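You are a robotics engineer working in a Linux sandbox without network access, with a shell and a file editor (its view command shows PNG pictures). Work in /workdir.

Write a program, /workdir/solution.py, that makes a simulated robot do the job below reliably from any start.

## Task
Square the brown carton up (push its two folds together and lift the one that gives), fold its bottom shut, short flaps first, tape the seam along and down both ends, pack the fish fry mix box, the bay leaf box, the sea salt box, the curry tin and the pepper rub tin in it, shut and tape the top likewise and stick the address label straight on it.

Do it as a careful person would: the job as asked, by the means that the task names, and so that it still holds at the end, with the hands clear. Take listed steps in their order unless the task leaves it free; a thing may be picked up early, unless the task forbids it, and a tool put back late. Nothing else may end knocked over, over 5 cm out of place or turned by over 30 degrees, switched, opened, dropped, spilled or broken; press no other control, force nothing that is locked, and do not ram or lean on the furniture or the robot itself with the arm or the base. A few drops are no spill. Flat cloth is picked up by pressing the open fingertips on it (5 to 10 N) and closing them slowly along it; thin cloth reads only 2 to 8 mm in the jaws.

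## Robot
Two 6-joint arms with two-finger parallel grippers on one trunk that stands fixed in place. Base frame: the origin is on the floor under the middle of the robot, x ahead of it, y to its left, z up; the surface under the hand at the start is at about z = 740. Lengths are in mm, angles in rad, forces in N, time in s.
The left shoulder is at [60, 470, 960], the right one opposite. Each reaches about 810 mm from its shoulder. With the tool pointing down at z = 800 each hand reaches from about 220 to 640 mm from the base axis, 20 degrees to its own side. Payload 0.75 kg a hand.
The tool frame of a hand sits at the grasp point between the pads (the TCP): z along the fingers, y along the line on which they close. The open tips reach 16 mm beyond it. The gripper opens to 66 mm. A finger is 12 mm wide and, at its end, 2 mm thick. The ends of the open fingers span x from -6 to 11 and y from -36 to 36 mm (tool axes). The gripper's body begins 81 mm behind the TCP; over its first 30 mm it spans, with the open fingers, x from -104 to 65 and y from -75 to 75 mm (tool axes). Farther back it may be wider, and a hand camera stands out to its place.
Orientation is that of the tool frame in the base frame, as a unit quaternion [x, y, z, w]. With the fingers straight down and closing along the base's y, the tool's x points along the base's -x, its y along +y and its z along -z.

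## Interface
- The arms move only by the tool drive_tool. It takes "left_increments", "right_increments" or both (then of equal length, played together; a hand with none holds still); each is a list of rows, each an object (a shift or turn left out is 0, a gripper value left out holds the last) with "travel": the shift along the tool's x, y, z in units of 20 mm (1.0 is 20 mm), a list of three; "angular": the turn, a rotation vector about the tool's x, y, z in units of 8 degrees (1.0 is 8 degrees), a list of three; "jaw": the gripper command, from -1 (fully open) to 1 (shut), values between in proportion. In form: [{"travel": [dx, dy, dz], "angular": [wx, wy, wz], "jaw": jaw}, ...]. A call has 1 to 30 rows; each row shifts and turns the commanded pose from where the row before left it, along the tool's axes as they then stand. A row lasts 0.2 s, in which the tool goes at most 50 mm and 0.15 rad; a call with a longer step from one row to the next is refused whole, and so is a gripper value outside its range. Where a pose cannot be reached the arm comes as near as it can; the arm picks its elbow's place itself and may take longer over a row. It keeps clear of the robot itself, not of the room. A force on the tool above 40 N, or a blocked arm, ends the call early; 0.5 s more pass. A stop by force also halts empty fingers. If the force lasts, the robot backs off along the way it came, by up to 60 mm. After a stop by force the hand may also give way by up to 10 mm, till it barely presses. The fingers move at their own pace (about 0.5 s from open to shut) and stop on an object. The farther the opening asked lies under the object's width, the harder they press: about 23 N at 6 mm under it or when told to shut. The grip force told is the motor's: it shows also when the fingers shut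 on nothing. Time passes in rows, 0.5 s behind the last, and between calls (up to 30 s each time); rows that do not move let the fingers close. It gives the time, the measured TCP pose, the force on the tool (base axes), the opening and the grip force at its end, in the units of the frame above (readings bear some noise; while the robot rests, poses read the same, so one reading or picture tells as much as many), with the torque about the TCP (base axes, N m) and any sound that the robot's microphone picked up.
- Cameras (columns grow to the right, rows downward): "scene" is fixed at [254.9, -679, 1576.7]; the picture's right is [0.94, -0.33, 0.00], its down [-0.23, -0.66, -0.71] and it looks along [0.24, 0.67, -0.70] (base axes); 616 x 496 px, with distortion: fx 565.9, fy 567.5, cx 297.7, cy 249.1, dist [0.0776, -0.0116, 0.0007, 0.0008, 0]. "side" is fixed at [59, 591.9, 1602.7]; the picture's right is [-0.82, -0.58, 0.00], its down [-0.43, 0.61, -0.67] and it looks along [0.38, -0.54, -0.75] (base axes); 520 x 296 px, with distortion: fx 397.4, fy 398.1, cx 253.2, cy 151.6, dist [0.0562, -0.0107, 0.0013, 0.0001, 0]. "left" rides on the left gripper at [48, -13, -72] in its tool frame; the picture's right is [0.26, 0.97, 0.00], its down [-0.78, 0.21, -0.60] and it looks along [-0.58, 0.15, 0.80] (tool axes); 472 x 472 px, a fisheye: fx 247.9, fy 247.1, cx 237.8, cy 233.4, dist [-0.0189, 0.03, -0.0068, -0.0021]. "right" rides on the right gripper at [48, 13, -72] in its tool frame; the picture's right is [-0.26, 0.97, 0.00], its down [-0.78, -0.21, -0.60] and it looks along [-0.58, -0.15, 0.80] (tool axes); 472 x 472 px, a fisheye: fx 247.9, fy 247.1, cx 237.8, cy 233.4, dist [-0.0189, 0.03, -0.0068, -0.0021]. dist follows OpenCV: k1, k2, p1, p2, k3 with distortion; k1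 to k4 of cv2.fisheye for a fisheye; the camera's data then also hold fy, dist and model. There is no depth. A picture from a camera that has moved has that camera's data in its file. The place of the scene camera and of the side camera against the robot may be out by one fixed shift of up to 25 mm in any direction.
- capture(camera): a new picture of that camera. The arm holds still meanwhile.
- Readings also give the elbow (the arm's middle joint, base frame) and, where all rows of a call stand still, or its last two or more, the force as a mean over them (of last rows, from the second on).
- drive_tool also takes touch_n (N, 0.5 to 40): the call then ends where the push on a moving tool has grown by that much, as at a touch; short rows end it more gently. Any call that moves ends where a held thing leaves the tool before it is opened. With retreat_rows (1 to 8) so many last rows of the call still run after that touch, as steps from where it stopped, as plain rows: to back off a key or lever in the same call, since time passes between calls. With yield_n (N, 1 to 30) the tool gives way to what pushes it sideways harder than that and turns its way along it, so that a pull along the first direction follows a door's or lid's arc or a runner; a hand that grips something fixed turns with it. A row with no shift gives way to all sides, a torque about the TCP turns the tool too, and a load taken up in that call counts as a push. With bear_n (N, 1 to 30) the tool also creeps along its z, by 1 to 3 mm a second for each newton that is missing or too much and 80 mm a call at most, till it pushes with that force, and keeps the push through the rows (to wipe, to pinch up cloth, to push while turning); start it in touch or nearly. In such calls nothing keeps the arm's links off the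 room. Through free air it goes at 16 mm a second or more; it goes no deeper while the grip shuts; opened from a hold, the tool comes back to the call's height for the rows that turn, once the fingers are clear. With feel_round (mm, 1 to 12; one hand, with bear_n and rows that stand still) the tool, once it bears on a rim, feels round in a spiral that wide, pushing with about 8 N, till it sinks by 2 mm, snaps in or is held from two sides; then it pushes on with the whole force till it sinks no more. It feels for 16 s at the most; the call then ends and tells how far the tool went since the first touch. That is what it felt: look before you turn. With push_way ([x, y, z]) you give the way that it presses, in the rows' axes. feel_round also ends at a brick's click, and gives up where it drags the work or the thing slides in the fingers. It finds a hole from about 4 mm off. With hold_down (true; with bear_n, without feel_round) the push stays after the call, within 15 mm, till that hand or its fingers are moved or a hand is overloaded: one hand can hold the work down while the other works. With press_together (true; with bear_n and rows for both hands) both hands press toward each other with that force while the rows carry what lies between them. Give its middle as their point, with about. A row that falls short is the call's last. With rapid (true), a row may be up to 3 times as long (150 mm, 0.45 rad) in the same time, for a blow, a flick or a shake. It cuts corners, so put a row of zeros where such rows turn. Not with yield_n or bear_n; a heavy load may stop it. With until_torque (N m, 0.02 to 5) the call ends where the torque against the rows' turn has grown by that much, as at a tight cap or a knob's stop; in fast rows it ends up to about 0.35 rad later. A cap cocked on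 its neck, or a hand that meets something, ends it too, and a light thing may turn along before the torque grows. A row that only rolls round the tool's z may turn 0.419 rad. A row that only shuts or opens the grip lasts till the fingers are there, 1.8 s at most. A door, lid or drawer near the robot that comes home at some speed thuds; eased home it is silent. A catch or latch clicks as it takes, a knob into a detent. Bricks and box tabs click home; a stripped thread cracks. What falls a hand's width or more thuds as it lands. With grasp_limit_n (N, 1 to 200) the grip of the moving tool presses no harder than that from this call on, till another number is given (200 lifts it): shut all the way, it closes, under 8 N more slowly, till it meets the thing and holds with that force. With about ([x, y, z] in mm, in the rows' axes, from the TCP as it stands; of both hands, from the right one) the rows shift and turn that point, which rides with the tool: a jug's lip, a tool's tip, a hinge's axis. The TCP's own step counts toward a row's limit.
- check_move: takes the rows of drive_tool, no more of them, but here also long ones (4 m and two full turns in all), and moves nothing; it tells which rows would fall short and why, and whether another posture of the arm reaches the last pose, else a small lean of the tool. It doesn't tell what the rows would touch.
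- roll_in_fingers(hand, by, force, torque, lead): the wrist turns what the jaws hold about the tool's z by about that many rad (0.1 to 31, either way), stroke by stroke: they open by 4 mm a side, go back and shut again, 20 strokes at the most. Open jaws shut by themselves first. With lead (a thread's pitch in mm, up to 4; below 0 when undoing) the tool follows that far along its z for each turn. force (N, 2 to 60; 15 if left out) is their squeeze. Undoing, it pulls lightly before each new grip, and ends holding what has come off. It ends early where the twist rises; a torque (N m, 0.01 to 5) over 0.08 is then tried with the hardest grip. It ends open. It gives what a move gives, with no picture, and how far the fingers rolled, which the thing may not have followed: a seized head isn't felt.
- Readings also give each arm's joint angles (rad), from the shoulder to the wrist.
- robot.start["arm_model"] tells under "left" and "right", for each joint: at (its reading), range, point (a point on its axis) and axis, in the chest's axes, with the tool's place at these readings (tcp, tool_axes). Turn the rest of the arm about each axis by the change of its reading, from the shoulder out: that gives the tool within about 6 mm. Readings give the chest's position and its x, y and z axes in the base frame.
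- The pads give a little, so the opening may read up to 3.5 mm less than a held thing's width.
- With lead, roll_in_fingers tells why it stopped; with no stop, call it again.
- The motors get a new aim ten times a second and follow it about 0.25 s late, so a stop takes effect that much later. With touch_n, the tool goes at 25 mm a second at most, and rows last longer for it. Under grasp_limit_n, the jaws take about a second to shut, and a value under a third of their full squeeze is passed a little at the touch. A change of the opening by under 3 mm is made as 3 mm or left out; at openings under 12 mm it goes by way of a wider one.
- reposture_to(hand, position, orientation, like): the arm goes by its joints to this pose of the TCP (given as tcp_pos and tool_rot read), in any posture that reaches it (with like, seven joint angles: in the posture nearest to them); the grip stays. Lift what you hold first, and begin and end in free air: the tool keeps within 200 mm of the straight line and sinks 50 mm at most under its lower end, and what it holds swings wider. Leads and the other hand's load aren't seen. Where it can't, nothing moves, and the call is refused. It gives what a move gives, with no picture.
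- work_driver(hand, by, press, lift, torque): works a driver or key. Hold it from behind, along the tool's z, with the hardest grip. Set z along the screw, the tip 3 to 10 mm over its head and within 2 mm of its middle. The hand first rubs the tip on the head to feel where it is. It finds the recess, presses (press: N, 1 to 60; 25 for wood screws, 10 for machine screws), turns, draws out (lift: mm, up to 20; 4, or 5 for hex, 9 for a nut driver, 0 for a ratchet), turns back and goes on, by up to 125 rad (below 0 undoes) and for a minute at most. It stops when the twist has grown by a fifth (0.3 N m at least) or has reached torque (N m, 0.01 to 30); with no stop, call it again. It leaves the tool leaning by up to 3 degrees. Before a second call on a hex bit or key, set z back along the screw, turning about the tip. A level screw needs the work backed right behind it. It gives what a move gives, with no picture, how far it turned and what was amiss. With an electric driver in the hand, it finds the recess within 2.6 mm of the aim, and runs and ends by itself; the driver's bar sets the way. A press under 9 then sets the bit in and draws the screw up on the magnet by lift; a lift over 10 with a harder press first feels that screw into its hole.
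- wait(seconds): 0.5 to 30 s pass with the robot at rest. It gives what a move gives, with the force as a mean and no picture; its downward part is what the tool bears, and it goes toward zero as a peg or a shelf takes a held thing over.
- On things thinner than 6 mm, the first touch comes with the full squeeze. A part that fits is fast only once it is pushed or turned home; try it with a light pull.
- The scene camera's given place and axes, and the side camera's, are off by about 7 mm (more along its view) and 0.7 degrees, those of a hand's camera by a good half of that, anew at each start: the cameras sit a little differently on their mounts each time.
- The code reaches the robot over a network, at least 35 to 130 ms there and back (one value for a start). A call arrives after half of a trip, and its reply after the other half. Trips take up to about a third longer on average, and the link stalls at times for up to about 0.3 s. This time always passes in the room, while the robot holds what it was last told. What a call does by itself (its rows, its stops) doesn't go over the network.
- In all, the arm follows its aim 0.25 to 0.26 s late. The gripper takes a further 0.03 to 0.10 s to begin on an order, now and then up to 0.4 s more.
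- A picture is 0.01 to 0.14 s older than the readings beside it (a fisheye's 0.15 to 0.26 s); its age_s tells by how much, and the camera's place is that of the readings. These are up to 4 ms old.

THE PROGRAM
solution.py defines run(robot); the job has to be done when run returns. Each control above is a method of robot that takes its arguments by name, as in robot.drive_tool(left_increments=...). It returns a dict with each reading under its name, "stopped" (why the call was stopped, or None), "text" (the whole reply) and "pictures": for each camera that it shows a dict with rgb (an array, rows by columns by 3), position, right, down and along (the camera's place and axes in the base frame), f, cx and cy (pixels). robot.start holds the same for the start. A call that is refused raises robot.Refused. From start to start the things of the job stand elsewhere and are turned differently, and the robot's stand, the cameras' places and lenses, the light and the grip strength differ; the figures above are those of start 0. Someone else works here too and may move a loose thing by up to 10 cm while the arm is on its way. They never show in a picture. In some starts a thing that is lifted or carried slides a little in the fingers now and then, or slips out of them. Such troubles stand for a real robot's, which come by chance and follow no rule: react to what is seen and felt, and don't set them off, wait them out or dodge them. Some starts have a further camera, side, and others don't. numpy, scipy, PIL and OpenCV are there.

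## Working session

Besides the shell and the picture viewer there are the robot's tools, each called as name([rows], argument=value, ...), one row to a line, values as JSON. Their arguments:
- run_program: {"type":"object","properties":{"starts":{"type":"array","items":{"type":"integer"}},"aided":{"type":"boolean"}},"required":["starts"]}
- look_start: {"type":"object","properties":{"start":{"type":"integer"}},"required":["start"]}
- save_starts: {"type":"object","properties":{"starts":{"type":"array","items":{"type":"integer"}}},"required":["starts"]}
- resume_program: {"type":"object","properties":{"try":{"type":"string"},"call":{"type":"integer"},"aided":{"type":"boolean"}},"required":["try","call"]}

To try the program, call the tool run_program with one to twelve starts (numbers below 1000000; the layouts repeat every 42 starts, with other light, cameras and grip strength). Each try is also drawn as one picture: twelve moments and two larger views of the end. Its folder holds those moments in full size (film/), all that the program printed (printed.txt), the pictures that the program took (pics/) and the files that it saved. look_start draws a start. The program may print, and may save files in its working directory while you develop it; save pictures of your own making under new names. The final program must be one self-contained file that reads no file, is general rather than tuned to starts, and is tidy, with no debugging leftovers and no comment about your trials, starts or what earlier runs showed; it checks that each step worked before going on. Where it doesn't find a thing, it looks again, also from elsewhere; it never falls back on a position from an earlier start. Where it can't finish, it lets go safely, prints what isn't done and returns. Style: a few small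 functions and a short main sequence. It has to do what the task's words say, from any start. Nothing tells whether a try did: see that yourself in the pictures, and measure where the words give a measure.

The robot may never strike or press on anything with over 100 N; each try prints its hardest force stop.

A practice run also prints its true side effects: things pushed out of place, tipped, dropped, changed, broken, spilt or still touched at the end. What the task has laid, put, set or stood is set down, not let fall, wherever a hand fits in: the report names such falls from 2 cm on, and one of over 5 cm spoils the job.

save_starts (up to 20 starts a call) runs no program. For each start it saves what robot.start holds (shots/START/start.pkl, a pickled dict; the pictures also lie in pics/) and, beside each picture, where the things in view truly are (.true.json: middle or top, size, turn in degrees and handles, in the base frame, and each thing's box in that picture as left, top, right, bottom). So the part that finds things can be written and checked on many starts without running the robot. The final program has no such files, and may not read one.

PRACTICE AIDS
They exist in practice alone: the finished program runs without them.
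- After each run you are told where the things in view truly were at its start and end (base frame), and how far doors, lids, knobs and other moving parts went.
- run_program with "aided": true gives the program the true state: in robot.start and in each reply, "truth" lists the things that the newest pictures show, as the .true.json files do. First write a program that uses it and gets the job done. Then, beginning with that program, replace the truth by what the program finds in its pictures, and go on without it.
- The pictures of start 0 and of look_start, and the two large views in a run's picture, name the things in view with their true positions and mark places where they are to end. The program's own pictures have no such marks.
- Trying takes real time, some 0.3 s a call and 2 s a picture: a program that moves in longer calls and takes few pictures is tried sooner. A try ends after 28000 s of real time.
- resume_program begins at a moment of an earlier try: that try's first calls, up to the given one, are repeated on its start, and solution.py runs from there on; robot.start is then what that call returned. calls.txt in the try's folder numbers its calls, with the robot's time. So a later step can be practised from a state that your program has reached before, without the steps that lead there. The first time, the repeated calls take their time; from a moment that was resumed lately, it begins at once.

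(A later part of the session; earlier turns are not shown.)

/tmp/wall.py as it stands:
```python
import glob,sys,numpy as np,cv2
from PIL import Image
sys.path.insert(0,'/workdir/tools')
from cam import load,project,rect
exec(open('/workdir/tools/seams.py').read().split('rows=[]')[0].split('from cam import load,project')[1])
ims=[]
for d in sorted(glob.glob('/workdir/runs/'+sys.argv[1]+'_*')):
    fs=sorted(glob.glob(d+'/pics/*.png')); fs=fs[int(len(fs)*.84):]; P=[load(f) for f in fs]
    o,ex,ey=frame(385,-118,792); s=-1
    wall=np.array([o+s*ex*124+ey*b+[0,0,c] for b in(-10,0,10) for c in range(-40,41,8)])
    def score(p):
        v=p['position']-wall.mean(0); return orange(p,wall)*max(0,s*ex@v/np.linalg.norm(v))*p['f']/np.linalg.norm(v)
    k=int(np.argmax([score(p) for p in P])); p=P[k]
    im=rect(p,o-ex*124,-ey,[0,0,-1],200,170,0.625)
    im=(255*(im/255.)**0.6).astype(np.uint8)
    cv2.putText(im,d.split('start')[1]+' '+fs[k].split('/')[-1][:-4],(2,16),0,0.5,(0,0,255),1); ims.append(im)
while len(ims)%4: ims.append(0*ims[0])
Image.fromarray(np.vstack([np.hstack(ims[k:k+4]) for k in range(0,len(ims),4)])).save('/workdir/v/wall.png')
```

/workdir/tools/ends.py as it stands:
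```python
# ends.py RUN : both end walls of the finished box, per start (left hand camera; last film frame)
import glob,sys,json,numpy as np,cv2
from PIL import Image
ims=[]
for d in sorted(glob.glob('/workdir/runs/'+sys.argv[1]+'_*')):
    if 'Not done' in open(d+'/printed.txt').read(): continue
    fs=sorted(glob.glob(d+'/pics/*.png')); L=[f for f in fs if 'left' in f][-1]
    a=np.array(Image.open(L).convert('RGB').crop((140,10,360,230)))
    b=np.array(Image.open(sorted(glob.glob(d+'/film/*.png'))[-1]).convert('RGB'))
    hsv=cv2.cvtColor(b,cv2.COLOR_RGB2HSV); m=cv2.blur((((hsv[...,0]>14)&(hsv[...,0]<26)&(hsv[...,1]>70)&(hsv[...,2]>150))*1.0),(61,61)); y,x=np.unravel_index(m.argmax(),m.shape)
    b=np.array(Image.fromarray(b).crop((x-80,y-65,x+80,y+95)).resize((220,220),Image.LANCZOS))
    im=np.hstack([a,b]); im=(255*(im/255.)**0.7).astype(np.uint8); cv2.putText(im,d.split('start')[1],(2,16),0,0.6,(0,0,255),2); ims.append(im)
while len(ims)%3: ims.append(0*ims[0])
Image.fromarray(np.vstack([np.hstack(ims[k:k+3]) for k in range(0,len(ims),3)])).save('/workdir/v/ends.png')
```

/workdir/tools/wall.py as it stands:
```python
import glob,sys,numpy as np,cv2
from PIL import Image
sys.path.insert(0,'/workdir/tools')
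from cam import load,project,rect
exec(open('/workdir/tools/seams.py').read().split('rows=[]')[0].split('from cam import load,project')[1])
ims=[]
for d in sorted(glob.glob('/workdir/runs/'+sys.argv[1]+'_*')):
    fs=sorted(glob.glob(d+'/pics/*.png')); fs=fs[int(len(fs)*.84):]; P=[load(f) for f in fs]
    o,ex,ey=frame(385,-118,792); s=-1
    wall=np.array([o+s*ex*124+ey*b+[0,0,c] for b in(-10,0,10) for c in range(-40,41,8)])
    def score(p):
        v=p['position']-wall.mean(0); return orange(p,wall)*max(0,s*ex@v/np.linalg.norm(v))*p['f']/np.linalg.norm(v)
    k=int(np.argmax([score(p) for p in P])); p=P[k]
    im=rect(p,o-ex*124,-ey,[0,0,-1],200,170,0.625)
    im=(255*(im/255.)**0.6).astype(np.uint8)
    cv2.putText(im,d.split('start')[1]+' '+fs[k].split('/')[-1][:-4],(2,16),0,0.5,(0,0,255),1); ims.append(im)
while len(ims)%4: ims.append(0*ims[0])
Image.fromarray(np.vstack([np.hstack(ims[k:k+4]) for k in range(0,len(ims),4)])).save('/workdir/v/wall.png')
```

```bash
cd /workdir && cat src/45_flaps.py && cat src/90_main.py
```

```text
# ---------------------------------------------------------------- flaps
# Box frame: origin in the middle between the walls, x along the seam toward the left hand, z up.

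def heading(azimuth):
    return np.array([np.cos(azimuth), np.sin(azimuth), 0.0])


def fingertips(p, outward, elevation, normal):
    """Hand, camera up, that comes from `outward` at an elevation and touches a face of that normal at p."""
    T = tool(p, -outward * np.cos(elevation) - Z * np.sin(elevation), np.cross(Z, outward))
    return T @ shift(-np.clip(4 - 40 * (T[:3, 0] @ normal), -3, 11), 0, -16)


def on_short_flap(box, arm, angle):
    out = arm.side * X
    p, normal = on_flap(122 * out + 46.5 * Z, out, angle * DEG, 58)
    return box @ fingertips(p, out, np.interp(angle, [0, 137], [46, 72]) * DEG, normal)


def on_near_flap(box, arm, angle, force):
    p, normal = on_flap(87 * Y + 50.5 * Z, Y, angle * DEG, 55)
    return arm.pressing(box @ fingertips(p, unit(Y - X), 50 * DEG, normal), -force * box[:3, :3] @ normal)


def on_far_flap(box, arm, angle, force):
    """Open hand whose one fingertip pushes the far flap; when that is shut, the other rests on the near flap."""
    p, normal = on_flap(-87 * Y + 50.5 * Z, -Y, angle * DEG, np.interp(angle, [45, 90], [66, 54]))
    return arm.pressing(box @ tool(p + 80 * X, -X - 1.3 * Z, -Y, (11, 33, 16)), -force * box[:3, :3] @ normal)


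def beside_seam(box, arm, force):
    """Shut left hand that holds the box down by its far flap, out of the tape gun's way."""
    T = tool(np.array([30, -68, 52.5]), (-1, 1, -1.5), -X - Y, (11, 0, 16))
    return arm.pressing(box @ T, -force * Z)


def astride(box, arm, opening, x, y, z, roll, down=0.0, slope=24):
    """Open hand at its end of the box: one fingertip at (x, y, z) on the short flap, the other outside a long flap."""
    out = arm.side * X
    T = tool(np.array([arm.side * x, -arm.side * y, z]), -out - Z * np.tan(slope * DEG), np.cross(Z, out))
    return arm.pressing(box @ T @ turn(Z, roll * DEG) @ shift(-4, -1 - opening / 2, -16), -down * Z)


def prefold(rig, box):
    """Fold the short flaps in once, which breaks their creases and forces the walls square."""
    way = [{arm: shift(z=z) @ on_short_flap(box, arm, -33) for arm in rig.arms} for z in (50, 0)]
    reach_box(rig, box, OPEN, way, {arm: 30 for arm in rig.arms})
    angles = (0, 15, 30, 45, 60, 75, 90, 60, 30, 0)
    rig.move({arm: [on_short_flap(box, arm, angle) for angle in angles] for arm in rig.arms}, 90)
    rig.lift(60, *rig.arms)


def fold_flaps(rig, box):
    """Hold the short flaps down with one finger of each hand while the other finger rolls a long flap over them."""
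    def go(arms, opening, *places):
        rig.move({arm: [astride(box, arm, opening, *place) for place in places] for arm in arms}, 80,
                 {arm: opening for arm in arms})

    way = [{arm: astride(box, arm, 66, x, 42, z, 10) for arm in rig.arms} for x, z in ((170, 150), (150, 110))]
    reach_box(rig, box, CREASED, way, {arm: 66 for arm in rig.arms})
    go(rig.arms, 66, (120, 42, 102, 10), (100, 40, 96, 10, 2), (86, 40, 80, 10, 5), (80, 38, 62, 15, 7), (80, 38, 50, 20, 9))
    for arm in rig.right, rig.left:
        go([arm], 66, (82, 35, 50, 45, 10), (84, 33, 50, 75, 11))
        go([arm], 46, (84, 31, 50, 80, 11), (86, 31, 49, 102, 12), (88, 33, 53, 102, 6), (112, 33, 54, 96, 4, 32),
           (126, 28, 54, 88, 3, 46))
        go([arm], 60, (142, 18, 54, 80, 3, 55), (156, 16, 52, 78, 3, 55), (156, 12, 36, 78, 6, 55), (154, 10, 18, 78, 10, 55))
    go(rig.arms, 60, (156, 14, 45, 78, 0, 55), (180, 26, 100, 78, 0, 45), (190, 42, 160, 84, 0, 35))


def shut_long_flaps(rig, box):
    """Shut the long flaps and leave the left hand holding both down."""
    left, right = rig.arms
    way = [{right: shift(z=z) @ on_near_flap(box, right, 15, 0), left: shift(z=z) @ on_far_flap(box, left, 0, 0)} for z in (75, 0)]
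    reach_box(rig, box, FOLDED, way, {right: 0, left: 66})
    rig.move({right: [on_near_flap(box, right, *step) for step in ((30, 0), (50, 2), (70, 5), (90, 10))]}, 80)
    steps = ((25, 1), (45, 6), (60, 6), (75, 7), (90, 10))
    rig.move({left: [on_far_flap(box, left, *step) for step in steps]}, 80)
    rig.lift(100, right)


# ---------------------------------------------------------------- the job
# Each step begins by looking, so that it can be begun again after a trouble.

def look_round(rig, job):
    job.flat = calibrate(rig, find_flat(rig, placed(400, -100, -90 * DEG)))
    front = apply(job.flat, (-85, 0, 0))[:2]
    job.spot = np.array([np.clip(front[0] + 70, 365, 415), -100])
    job.label = placed(*front + (260, -395), -88 * DEG)
    job.gun = find(rig, GUN, placed(*front + (18, -400), 0), [rig.right])
    job.parking = parking_place(rig.right, job.flat, job.gun)


def taping_spot(job):
    return placed(min(job.spot[0], 392), -142 if job.box[2, 3] > TOP_UP else -118, 144 * DEG, job.box[2, 3])


def square_up(rig, job):
    job.flat = find_flat(rig, job.flat)
    place_gun(rig, job, parking_place(rig.right, job.flat, job.gun))
    line, spot = find_flat(rig, job.flat) @ shift(y=GRIP_LINE), placed(*job.spot, -90 * DEG)
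    job.flat = clear_of_stand(line, spot)
    push = crack_open(rig, line, job.flat)
    stand_up(rig, job.flat, spot, push)
    job.folding_spot = placed(*job.spot, 95 * DEG, BOTTOM_UP)
    job.box = find_box(rig, job.folding_spot, OPEN)


def crease(rig, job):
    prefold(rig, place_box(rig, job, job.folding_spot, OPEN))


def fold(rig, job):
    fold_flaps(rig, place_box(rig, job, job.folding_spot, CREASED))
    job.box = check_flaps(rig, job.box, FOLDED, 15, rig.arms)


def tape(rig, job):
    place_gun(rig, job, job.parking)
    shut_long_flaps(rig, place_box(rig, job, taping_spot(job), FOLDED))
    job.box = check_flaps(rig, job.box, SHUT, 48, [rig.right])
    taping = Taping(rig, job.box, take_gun(rig, job.gun))
    try:
        tape_seam(rig, job.box, taping)
    finally:
        taping.leave()
        rig.lift(120, rig.left)
        lay_gun(rig, taping.hold, job.parking)
    job.box = check_flaps(rig, job.box, SHUT, 48, rig.arms)


def turn_over(rig, job):
    job.box = roll_over(rig, place_box(rig, job, taping_spot(job), SHUT), job.spot + (0, 20))
    job.folding_spot = PACKING_SPOT


def put_gun_back(rig, job):
    for home in job.gun_places[:1]:
        overlap = home[1, 3] + 240 - job.box[1, 3]
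        if overlap > 0:
            place_box(rig, job, shift(y=overlap + 30) @ job.box, SHUT)
        place_gun(rig, job, home)


STEPS = (("looking round", look_round),
         ("squaring the carton up", square_up),
         ("folding the short bottom flaps", crease),
         ("folding the long bottom flaps", fold),
         ("taping the bottom", tape),
         ("turning the carton over", turn_over),
         *((f"packing item {k + 1}", pack_next) for k in range(len(ITEMS))),
         ("folding the short top flaps", crease),
         ("folding the long top flaps", fold),
         ("taping the top", tape),
         ("sticking the label on", stick_label),
         ("putting the tape gun back", put_gun_back),
         ("checking the label", check_label))


def attempt(rig, job, name, step):
    for _ in range(5):
        try:
            step(rig, job)
            return True
        except Failed as trouble:
            print(f"Trouble in {name}: {trouble}")
            rig.back_off()
    return False


def run(robot):
    rig, job = Rig(robot), SimpleNamespace(gun_places=[], unpacked=list(ITEMS), places={}, peeled=False)
    for k, (name, step) in enumerate(STEPS):
        if not attempt(rig, job, name, step):
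            print("Not done:", ", ".join(name for name, _ in STEPS[k:]))
            return
    print("The carton is packed, taped and labelled.")
```

```bash
cd /workdir && python3 tools/ends.py 121; python3 tools/wall.py 121; python3 tools/bottoms.py 121; ls -la v/ends.png v/wall.png v/bottoms.png; cat src/10_arm.py
```

```text
-rw-r--r-- 1 agent agent  947386 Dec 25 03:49 v/bottoms.png
-rw-r--r-- 1 agent agent 1360271 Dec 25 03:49 v/ends.png
-rw-r--r-- 1 agent agent  793929 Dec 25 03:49 v/wall.png

# ---------------------------------------------------------------- arms

LOW = np.array([-3.054, -1.815, 0.035, -3.054, -1.833, -3.054])
HIGH = np.array([3.054, 1.222, 3.107, 3.054, 2.199, 3.054])
UPPER_ARM, ELBOW_SET, FOREARM, HAND = np.hypot(60, 300), np.arctan2(60, 300), 300.0, 199.7
REST = np.array([0.6, 0.4, 1.6, 0.0, 1.2, 0.0])
STIFFNESS = np.array([72, 130, 200, 41, 60, 20]) * 1000.0
# Spread of the calibration terms: joint zeros, joint scales, droop, base shift and tilt, camera shift and tilt.
SPREAD = np.r_[np.array([0.6, 0.6, 0.6, 2, 2, 2]) * DEG, [0.5 * DEG] * 6, [0.2 * DEG] * 4,
               [3.0] * 3, [0.3 * DEG] * 3, 2.5, 2.5, 6.0, [0.4 * DEG] * 3]


class Arm:
    """One arm: kinematics, its calibration and the pose that it was last told."""

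    def __init__(self, name, side, reply):
        self.name, self.side = name, side
        self.shoulder = np.array([60.0, 470.0 * side, 960.0])
        self.terms = np.zeros(len(SPREAD))
        self.update(reply)
        self.aim, self.shut = self.read, False

    def update(self, reply):
        def value(key):
            return np.array(reply[f"{self.name}_{key}"], float)
        self.read = pose(value("tcp_pos"), Rotation.from_quat(value("tool_rot")).as_matrix())
        self.q = np.delete(value("joint angles"), 2)
        self.opening = float(value("opening"))

    def chain(self, q):
        """Tool pose, and a point and the axis of each joint."""
        R, points, axes = np.eye(3), [self.shoulder], []
        links = ((0, 0, 0), (60, 0, 300), (0, 0, FOREARM), (0, 0, 0), (0, 0, 0), (0, 0, HAND))
        roll = -self.side * Z
        for angle, axis, link in zip(q, (roll, Y, Y, roll, Y, roll), links):
            axes.append(R @ axis)
            R = R @ rot(axis * angle)
            points.append(points[-1] + R @ link)
        return pose(points[-1], R), np.array(points[:-1]), np.array(axes)

    def solve(self, T):
        """Joint angles for a tool pose, or None beyond the arm's reach."""
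        w = T[:3, 3] - HAND * T[:3, 2] - self.shoulder
        c = (w @ w - UPPER_ARM ** 2 - FOREARM ** 2) / (2 * UPPER_ARM * FOREARM)
        if abs(c) > 1:
            return None
        yaw, bend = np.arctan2(w[1], w[0]), np.arccos(c)
        lean = np.arctan2(np.hypot(w[0], w[1]), w[2]) - np.arctan2(FOREARM * np.sin(bend), UPPER_ARM + FOREARM * c)
        M = (rot(Z * yaw) @ rot(Y * (lean + bend))).T @ T[:3, :3]
        return np.array([-self.side * yaw, lean - ELBOW_SET, bend + ELBOW_SET,
                         -self.side * np.arctan2(M[1, 2], M[0, 2]), np.arccos(np.clip(M[2, 2], -1, 1)),
                         -self.side * np.arctan2(M[2, 1], -M[2, 0])])

    def joints(self, T):
        q = self.solve(T)
        if q is None:
            raise Failed(f"the {self.name} arm cannot reach {np.round(T[:3, 3])}")
        return q

    def slack(self, T):
        """How far (rad) a pose stays from joint limits, full stretch and a straight wrist."""
        q = self.solve(T)
        if q is None:
            return -1.0
        return min((q - LOW).min(), (HIGH - q).min(), q[2] - 0.4, q[4] - 0.2)

    def midway(self, first, last, t):
        """Tool pose part t of the way between two sets of joint angles, drawn onto the straight line."""
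        q = first + t * (last - first)
        target = between(self.chain(first)[0], self.chain(last)[0], t)[:3, 3]
        for _ in range(3):
            T, points, axes = self.chain(q)
            J = np.cross(axes[:3], T[:3, 3] - points[:3])
            q[:3] += np.linalg.solve(J @ J.T + 60 ** 2 * np.eye(3), J @ (target - T[:3, 3]))
            q[2] = max(q[2], min(first[2], last[2], 0.6))
        return self.chain(q)[0]

    def basis(self, q):
        """Effect of each calibration term on the tool (shift at the TCP, turn), without the camera's terms."""
        T, points, axes = self.chain(q)
        J = np.vstack([np.cross(axes, T[:3, 3] - points).T, axes.T])
        masses = ((0.8, 0.3 * points[1] + 0.7 * points[2], 2), (0.75, (points[2] + points[3]) / 2, 4),
                  (0.85, apply(T, (-8, 0, -115)), 6))
        load = np.array([sum(np.cross(p - points[j], -0.00981 * m * Z) @ axes[j] for m, p, n in masses if j < n)
                         for j in range(6)])
        base = np.block([[np.eye(3), -skew(T[:3, 3] - self.shoulder)], [np.zeros((3, 3)), np.eye(3)]])
        return np.hstack([J, J * (q - REST), (J * load)[:, 1:5], base])

    def corrected(self, read, q):
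        """True tool pose for a pose that the motors read."""
        error = self.basis(q) @ self.terms[:-6]
        return pose(read[:3, 3] + error[:3], rot(error[3:]) @ read[:3, :3])

    def as_read(self, T):
        """Pose that the motors read when the tool truly is at T."""
        read = T
        for _ in range(2):
            error = self.basis(self.joints(read)) @ self.terms[:-6]
            read = pose(T[:3, 3] - error[:3], rot(-error[3:]) @ T[:3, :3])
        return read

    def pressing(self, T, force, at=None):
        """Goal at which the soft joints make the tool, held back at T, push with `force` (at a point, or its TCP)."""
        q = self.solve(T)
        if q is None:
            return T
        _, points, axes = self.chain(q)
        bend = np.cross(axes, (T[:3, 3] if at is None else at) - points) @ force / STIFFNESS
        return pose(T[:3, 3] + bend @ np.cross(axes, T[:3, 3] - points), rot(bend @ axes) @ T[:3, :3])

    @property
    def pose(self):
        return self.corrected(self.read, self.q)

    @property
    def holding(self):
        return self.shut and self.opening > 10

    @property
    def goal(self):
        """True pose that belongs to the commanded one."""
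        return self.corrected(self.aim, self.q)


def path(goals):
    """From a list of goals for each arm to a list for each arm."""
    return {arm: [goal[arm] for goal in goals] for arm in goals[0]}


def jaw_for(opening):
    return float(np.clip(1 - opening / 33.0, -1, 1))


class Rig:
    """The robot: moves in true poses of the base frame, and takes pictures."""

    def __init__(self, robot):
        self.robot, self.reply, self.sounds = robot, robot.start, []
        self.left, self.right = Arm("left", 1, robot.start), Arm("right", -1, robot.start)
        self.arms = (self.left, self.right)

    def note(self, reply):
        self.reply = reply
        self.sounds += re.findall("[a-z]+", str(reply.get("heard") or ""))
        for arm in self.arms:
            arm.update(reply)
        return reply["stopped"]

    def send(self, aims, openings, options):
        rows = {}
        for arm, way in aims.items():
            steps = [inv(A) @ B for A, B in zip([arm.aim] + way, way)]
            rows[arm.name + "_increments"] = part = [
                {"travel": list(step[:3, 3] / 20), "angular": list(rotvec(step) / (8 * DEG))} for step in steps]
            if arm in openings:
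                part[0]["jaw"] = jaw_for(openings[arm])
        try:
            reply = self.robot.drive_tool(**rows, **options)
        except self.robot.Refused as refusal:
            self.rest()
            for arm in self.arms:
                arm.aim = arm.read
            raise Failed(str(refusal))
        for arm, way in aims.items():
            arm.aim, arm.shut = way[-1], openings[arm] == 0 if arm in openings else arm.shut
        return self.note(reply)

    def play(self, aims, openings=None, **options):
        """Send one commanded pose per row for each arm in `aims`. Returns whether a touch ended it.
        It goes on where card has only slipped out from between open fingers."""
        while all(aims.values()):
            stopped, done = self.send({arm: way[:30] for arm, way in aims.items()}, openings or {}, options), 30
            told = {arm: arm.aim for arm in self.arms}
            if stopped or "out of reach" in self.reply["text"]:
                for arm in self.arms if stopped else aims:
                    arm.aim = arm.read
                if stopped and "as was asked" in stopped:
                    return True
                if not stopped or "left the tool" not in stopped or getattr(self, re.search("left|right", stopped)[0]).shut:
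                    raise Failed(stopped or "a pose is out of reach")
                done = int(re.search(r"\d+", stopped)[0])
                told.update({arm: way[done - 1] for arm, way in aims.items()})
                self.play({arm: [between(arm.aim, T, t) for t in (0.5, 1)] for arm, T in told.items()})
            aims = {arm: way[done:] for arm, way in aims.items()}
        return False

    def move(self, ways, speed=150, openings=None, **options):
        """Go straight through the waypoints of each arm (equally many), at `speed` mm/s at most."""
        ways = {arm: [arm.aim] + [arm.as_read(T) for T in (way if isinstance(way, list) else [way])]
                for arm, way in ways.items()}
        aims = {arm: [] for arm in ways}
        for k in range(1, len(next(iter(ways.values())))):
            gaps = np.max([gap(way[k - 1], way[k]) for way in ways.values()], axis=0)
            count = int(np.ceil(max(gaps[0] / (0.2 * speed), gaps[1] / min(0.14, speed / 900), 1e-3)))
            for arm, way in ways.items():
                aims[arm] += [between(way[k - 1], way[k], (i + 1) / count) for i in range(count)]
        return self.play(aims, openings, **options)

    def swing(self, goals, openings=None):
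        """Go straight to a pose of each arm while its wrist's joints turn evenly."""
        ends = {arm: (arm.joints(arm.aim), arm.joints(arm.as_read(T))) for arm, T in goals.items()}
        count = 2
        while count < 200:
            aims = {arm: [arm.midway(a, b, t) for t in np.linspace(0, 1, count + 1)] for arm, (a, b) in ends.items()}
            worst = np.max([gap(A, B) for way in aims.values() for A, B in zip(way, way[1:])], axis=0)
            need = max(worst[0] / 42, worst[1] / 0.14)
            if need <= 1:
                return self.play({arm: way[1:] for arm, way in aims.items()}, openings)
            count = int(count * need) + 1
        raise Failed("an arm finds no smooth way")

    def settle(self, goals, within=1.2):
        """Take out what friction and droop leave between the tools and their goals."""
        for _ in range(4):
            aims = {}
            for arm, T in goals.items():
                off, angle = gap(arm.pose, T)
                if off > 26:
                    raise Failed(f"the {arm.name} hand is held back")
                if off > within or angle > 0.8 * DEG:
                    step = inv(arm.pose) @ T
                    aims[arm] = [arm.aim @ between(np.eye(4), step, min(0.9, 0.12 / angle))]
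            if not aims:
                return
            self.play(aims)

    def lift(self, height, *arms, **options):
        self.move({arm: shift(z=height) @ arm.goal for arm in arms}, **options)

    def grip(self, openings, **options):
        return self.play({arm: [arm.aim] * 3 for arm in openings}, openings, **options)

    def rest(self):
        self.note(self.robot.wait(seconds=0.5))

    def look(self, arm):
        return View(self.robot.capture(camera=arm.name)["pictures"][arm.name], arm)

    def back_off(self):
        """Set down what a hand holds, and take the hands back and up."""
        for arm in self.arms:
            with suppress(Failed):
                if arm.holding:
                    self.lift(TABLE + 20 - arm.goal[2, 3], arm, speed=25, touch_n=8)
            with suppress(Failed):
                self.grip({arm: 66} if arm.holding else {arm: arm.opening + 1})
                way = [shift(z=z) @ arm.goal @ shift(z=-40) for z in np.linspace(0, max(1040 - arm.goal[2, 3], 0), 6)]
                self.move({arm: list(takewhile(lambda T: arm.slack(T) > 0, way))}, 100)
```

View /workdir/v/ends.png

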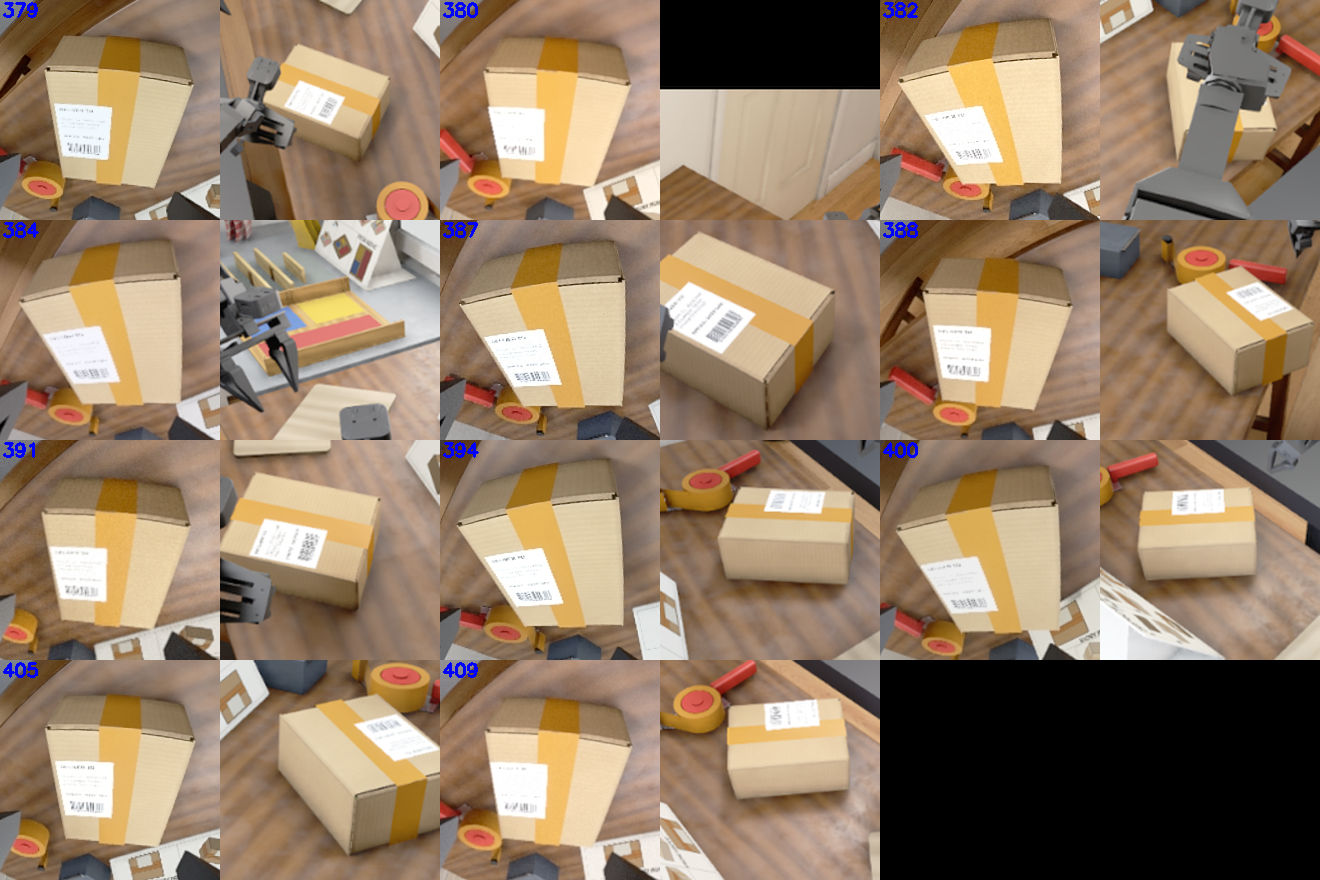

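View /workdir/v/wall.png

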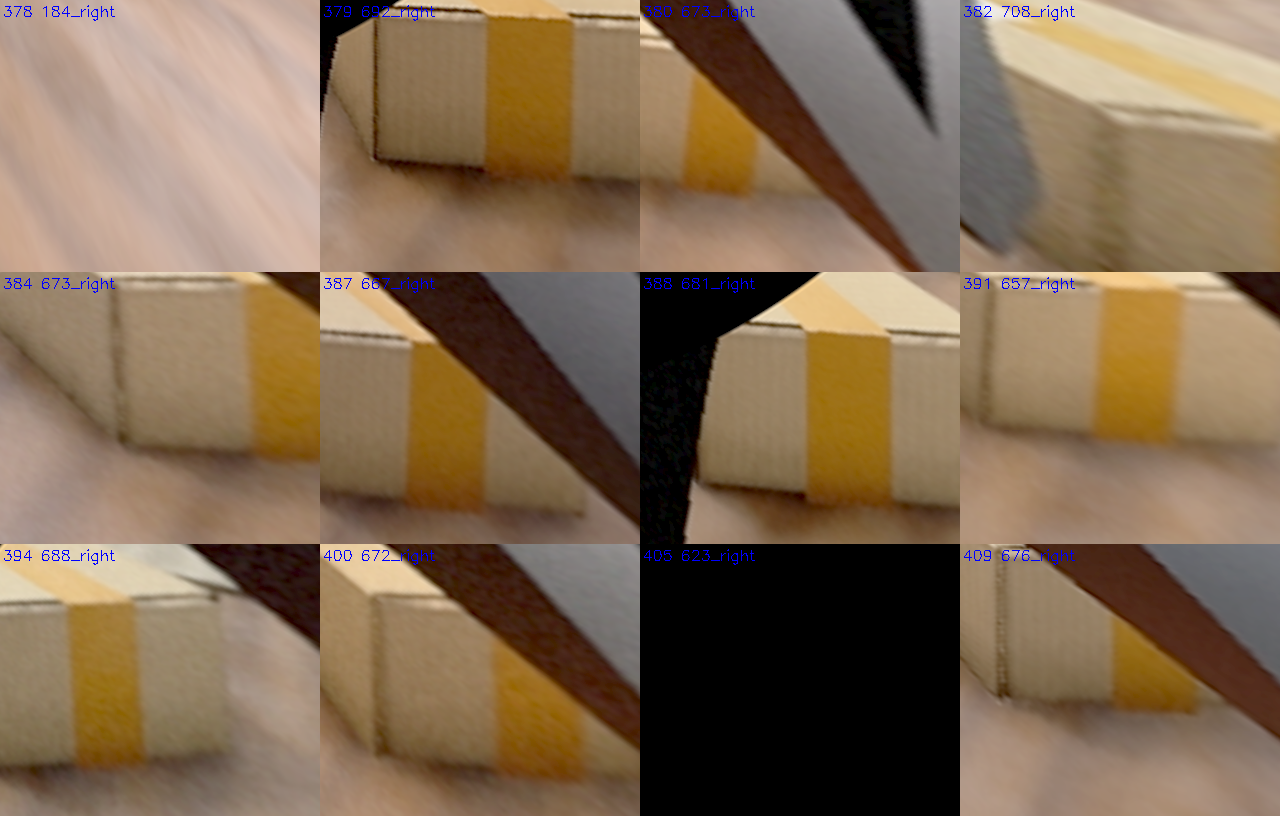

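View /workdir/v/bottoms.png

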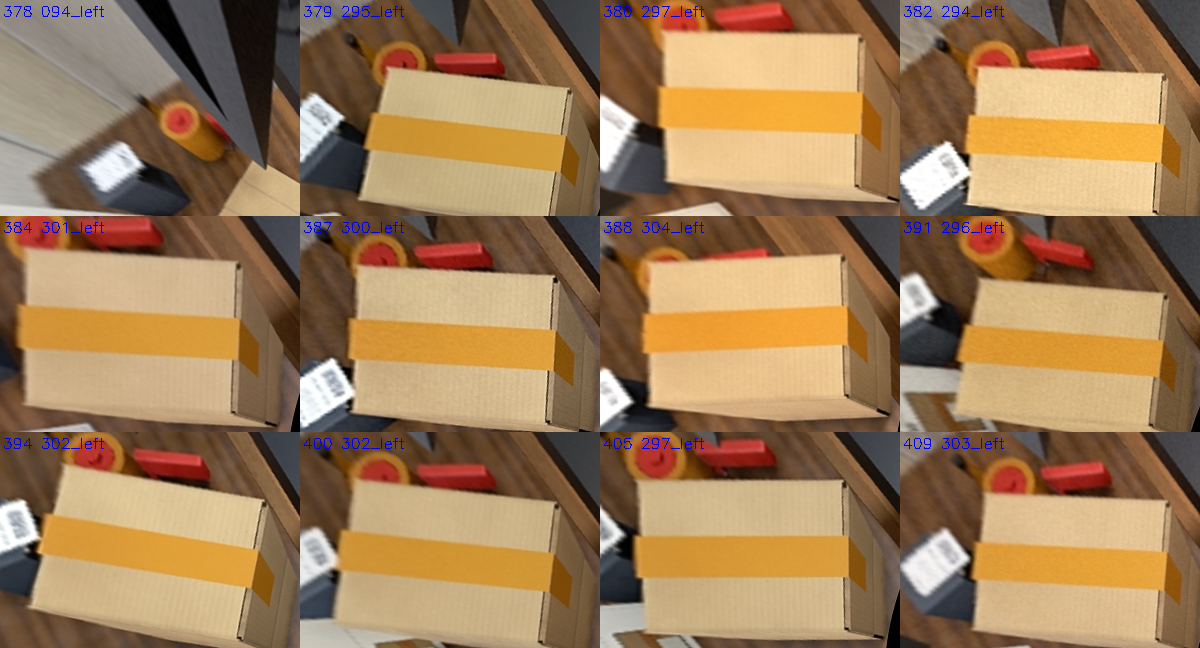

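```bash
cd /workdir && cat runs/121_start378/printed.txt; grep -n "" runs/121_start378/calls.txt | sed -n 85,135p | cut -c1-260; echo; cat runs/120_start355/printed.txt; grep -n -i "block" runs/*/calls.txt | cut -c1-220 | tail -30
```

```text
Trouble in folding the long bottom flaps: stopped in row 8 (left hand): the arm was blocked (hand on something outside); the commanded pose is now the measured one
Trouble in folding the long bottom flaps: the box is not found
Trouble in folding the long bottom flaps: the box is not found
Trouble in folding the long bottom flaps: the box is not found
Trouble in folding the long bottom flaps: the box is not found
Not done: folding the long bottom flaps, taping the bottom, turning the carton over, packing item 1, packing item 2, packing item 3, packing item 4, packing item 5, folding the short top flaps, folding the long top flaps, taping the top, sticking the label on, putting the tape gun back, checking the label
85:85 132.8 s capture
86:86 135.9 s drive_tool
87:87 137.2 s drive_tool
88:88 138.0 s drive_tool
89:89 138.8 s drive_tool
90:90 141.0 s drive_tool
91:91 142.2 s drive_tool
92:92 143.8 s drive_tool
93:93 145.2 s drive_tool
94:94 146.9 s drive_tool
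95:95 152.9 s drive_tool
96:96 156.0 s drive_tool
97:97 158.0 s drive_tool
98:98 160.4 s drive_tool
99:99 162.0 s drive_tool
100:100 167.3 s drive_tool
101:101 168.4 s wait
102:102 168.5 s capture
103:103 168.6 s capture
104:104 170.8 s drive_tool
105:105 171.8 s wait
106:106 171.9 s capture
107:107 172.1 s capture
108:108 178.3 s drive_tool
109:109 179.6 s drive_tool
110:110 179.7 s capture
111:111 179.8 s capture
112:112 184.7 s drive_tool
113:113 185.9 s drive_tool
114:114 191.3 s drive_tool
115:115 192.4 s wait
116:116 192.5 s capture
117:117 192.7 s capture
118:118 195.0 s drive_tool
119:119 196.1 s wait
120:120 196.2 s capture
121:121 196.3 s capture
122:122 203.5 s drive_tool
123:123 204.7 s drive_tool
124:124 204.8 s capture
125:125 205.0 s capture
126:126 208.2 s drive_tool
127:127 211.2 s drive_tool
128:128 214.6 s drive_tool
129:129 216.8 s drive_tool
130:130 219.7 s drive_tool
131:131 221.9 s drive_tool
132:132 223.6 s drive_tool
133:133 225.8 s drive_tool
134:134 227.0 s drive_tool
135:135 230.2 s drive_tool

Trouble in folding the long bottom flaps: stopped in row 5 (left hand): the arm was blocked (hand on something outside); the commanded pose is now the measured one
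The carton is packed, taped and labelled.
```

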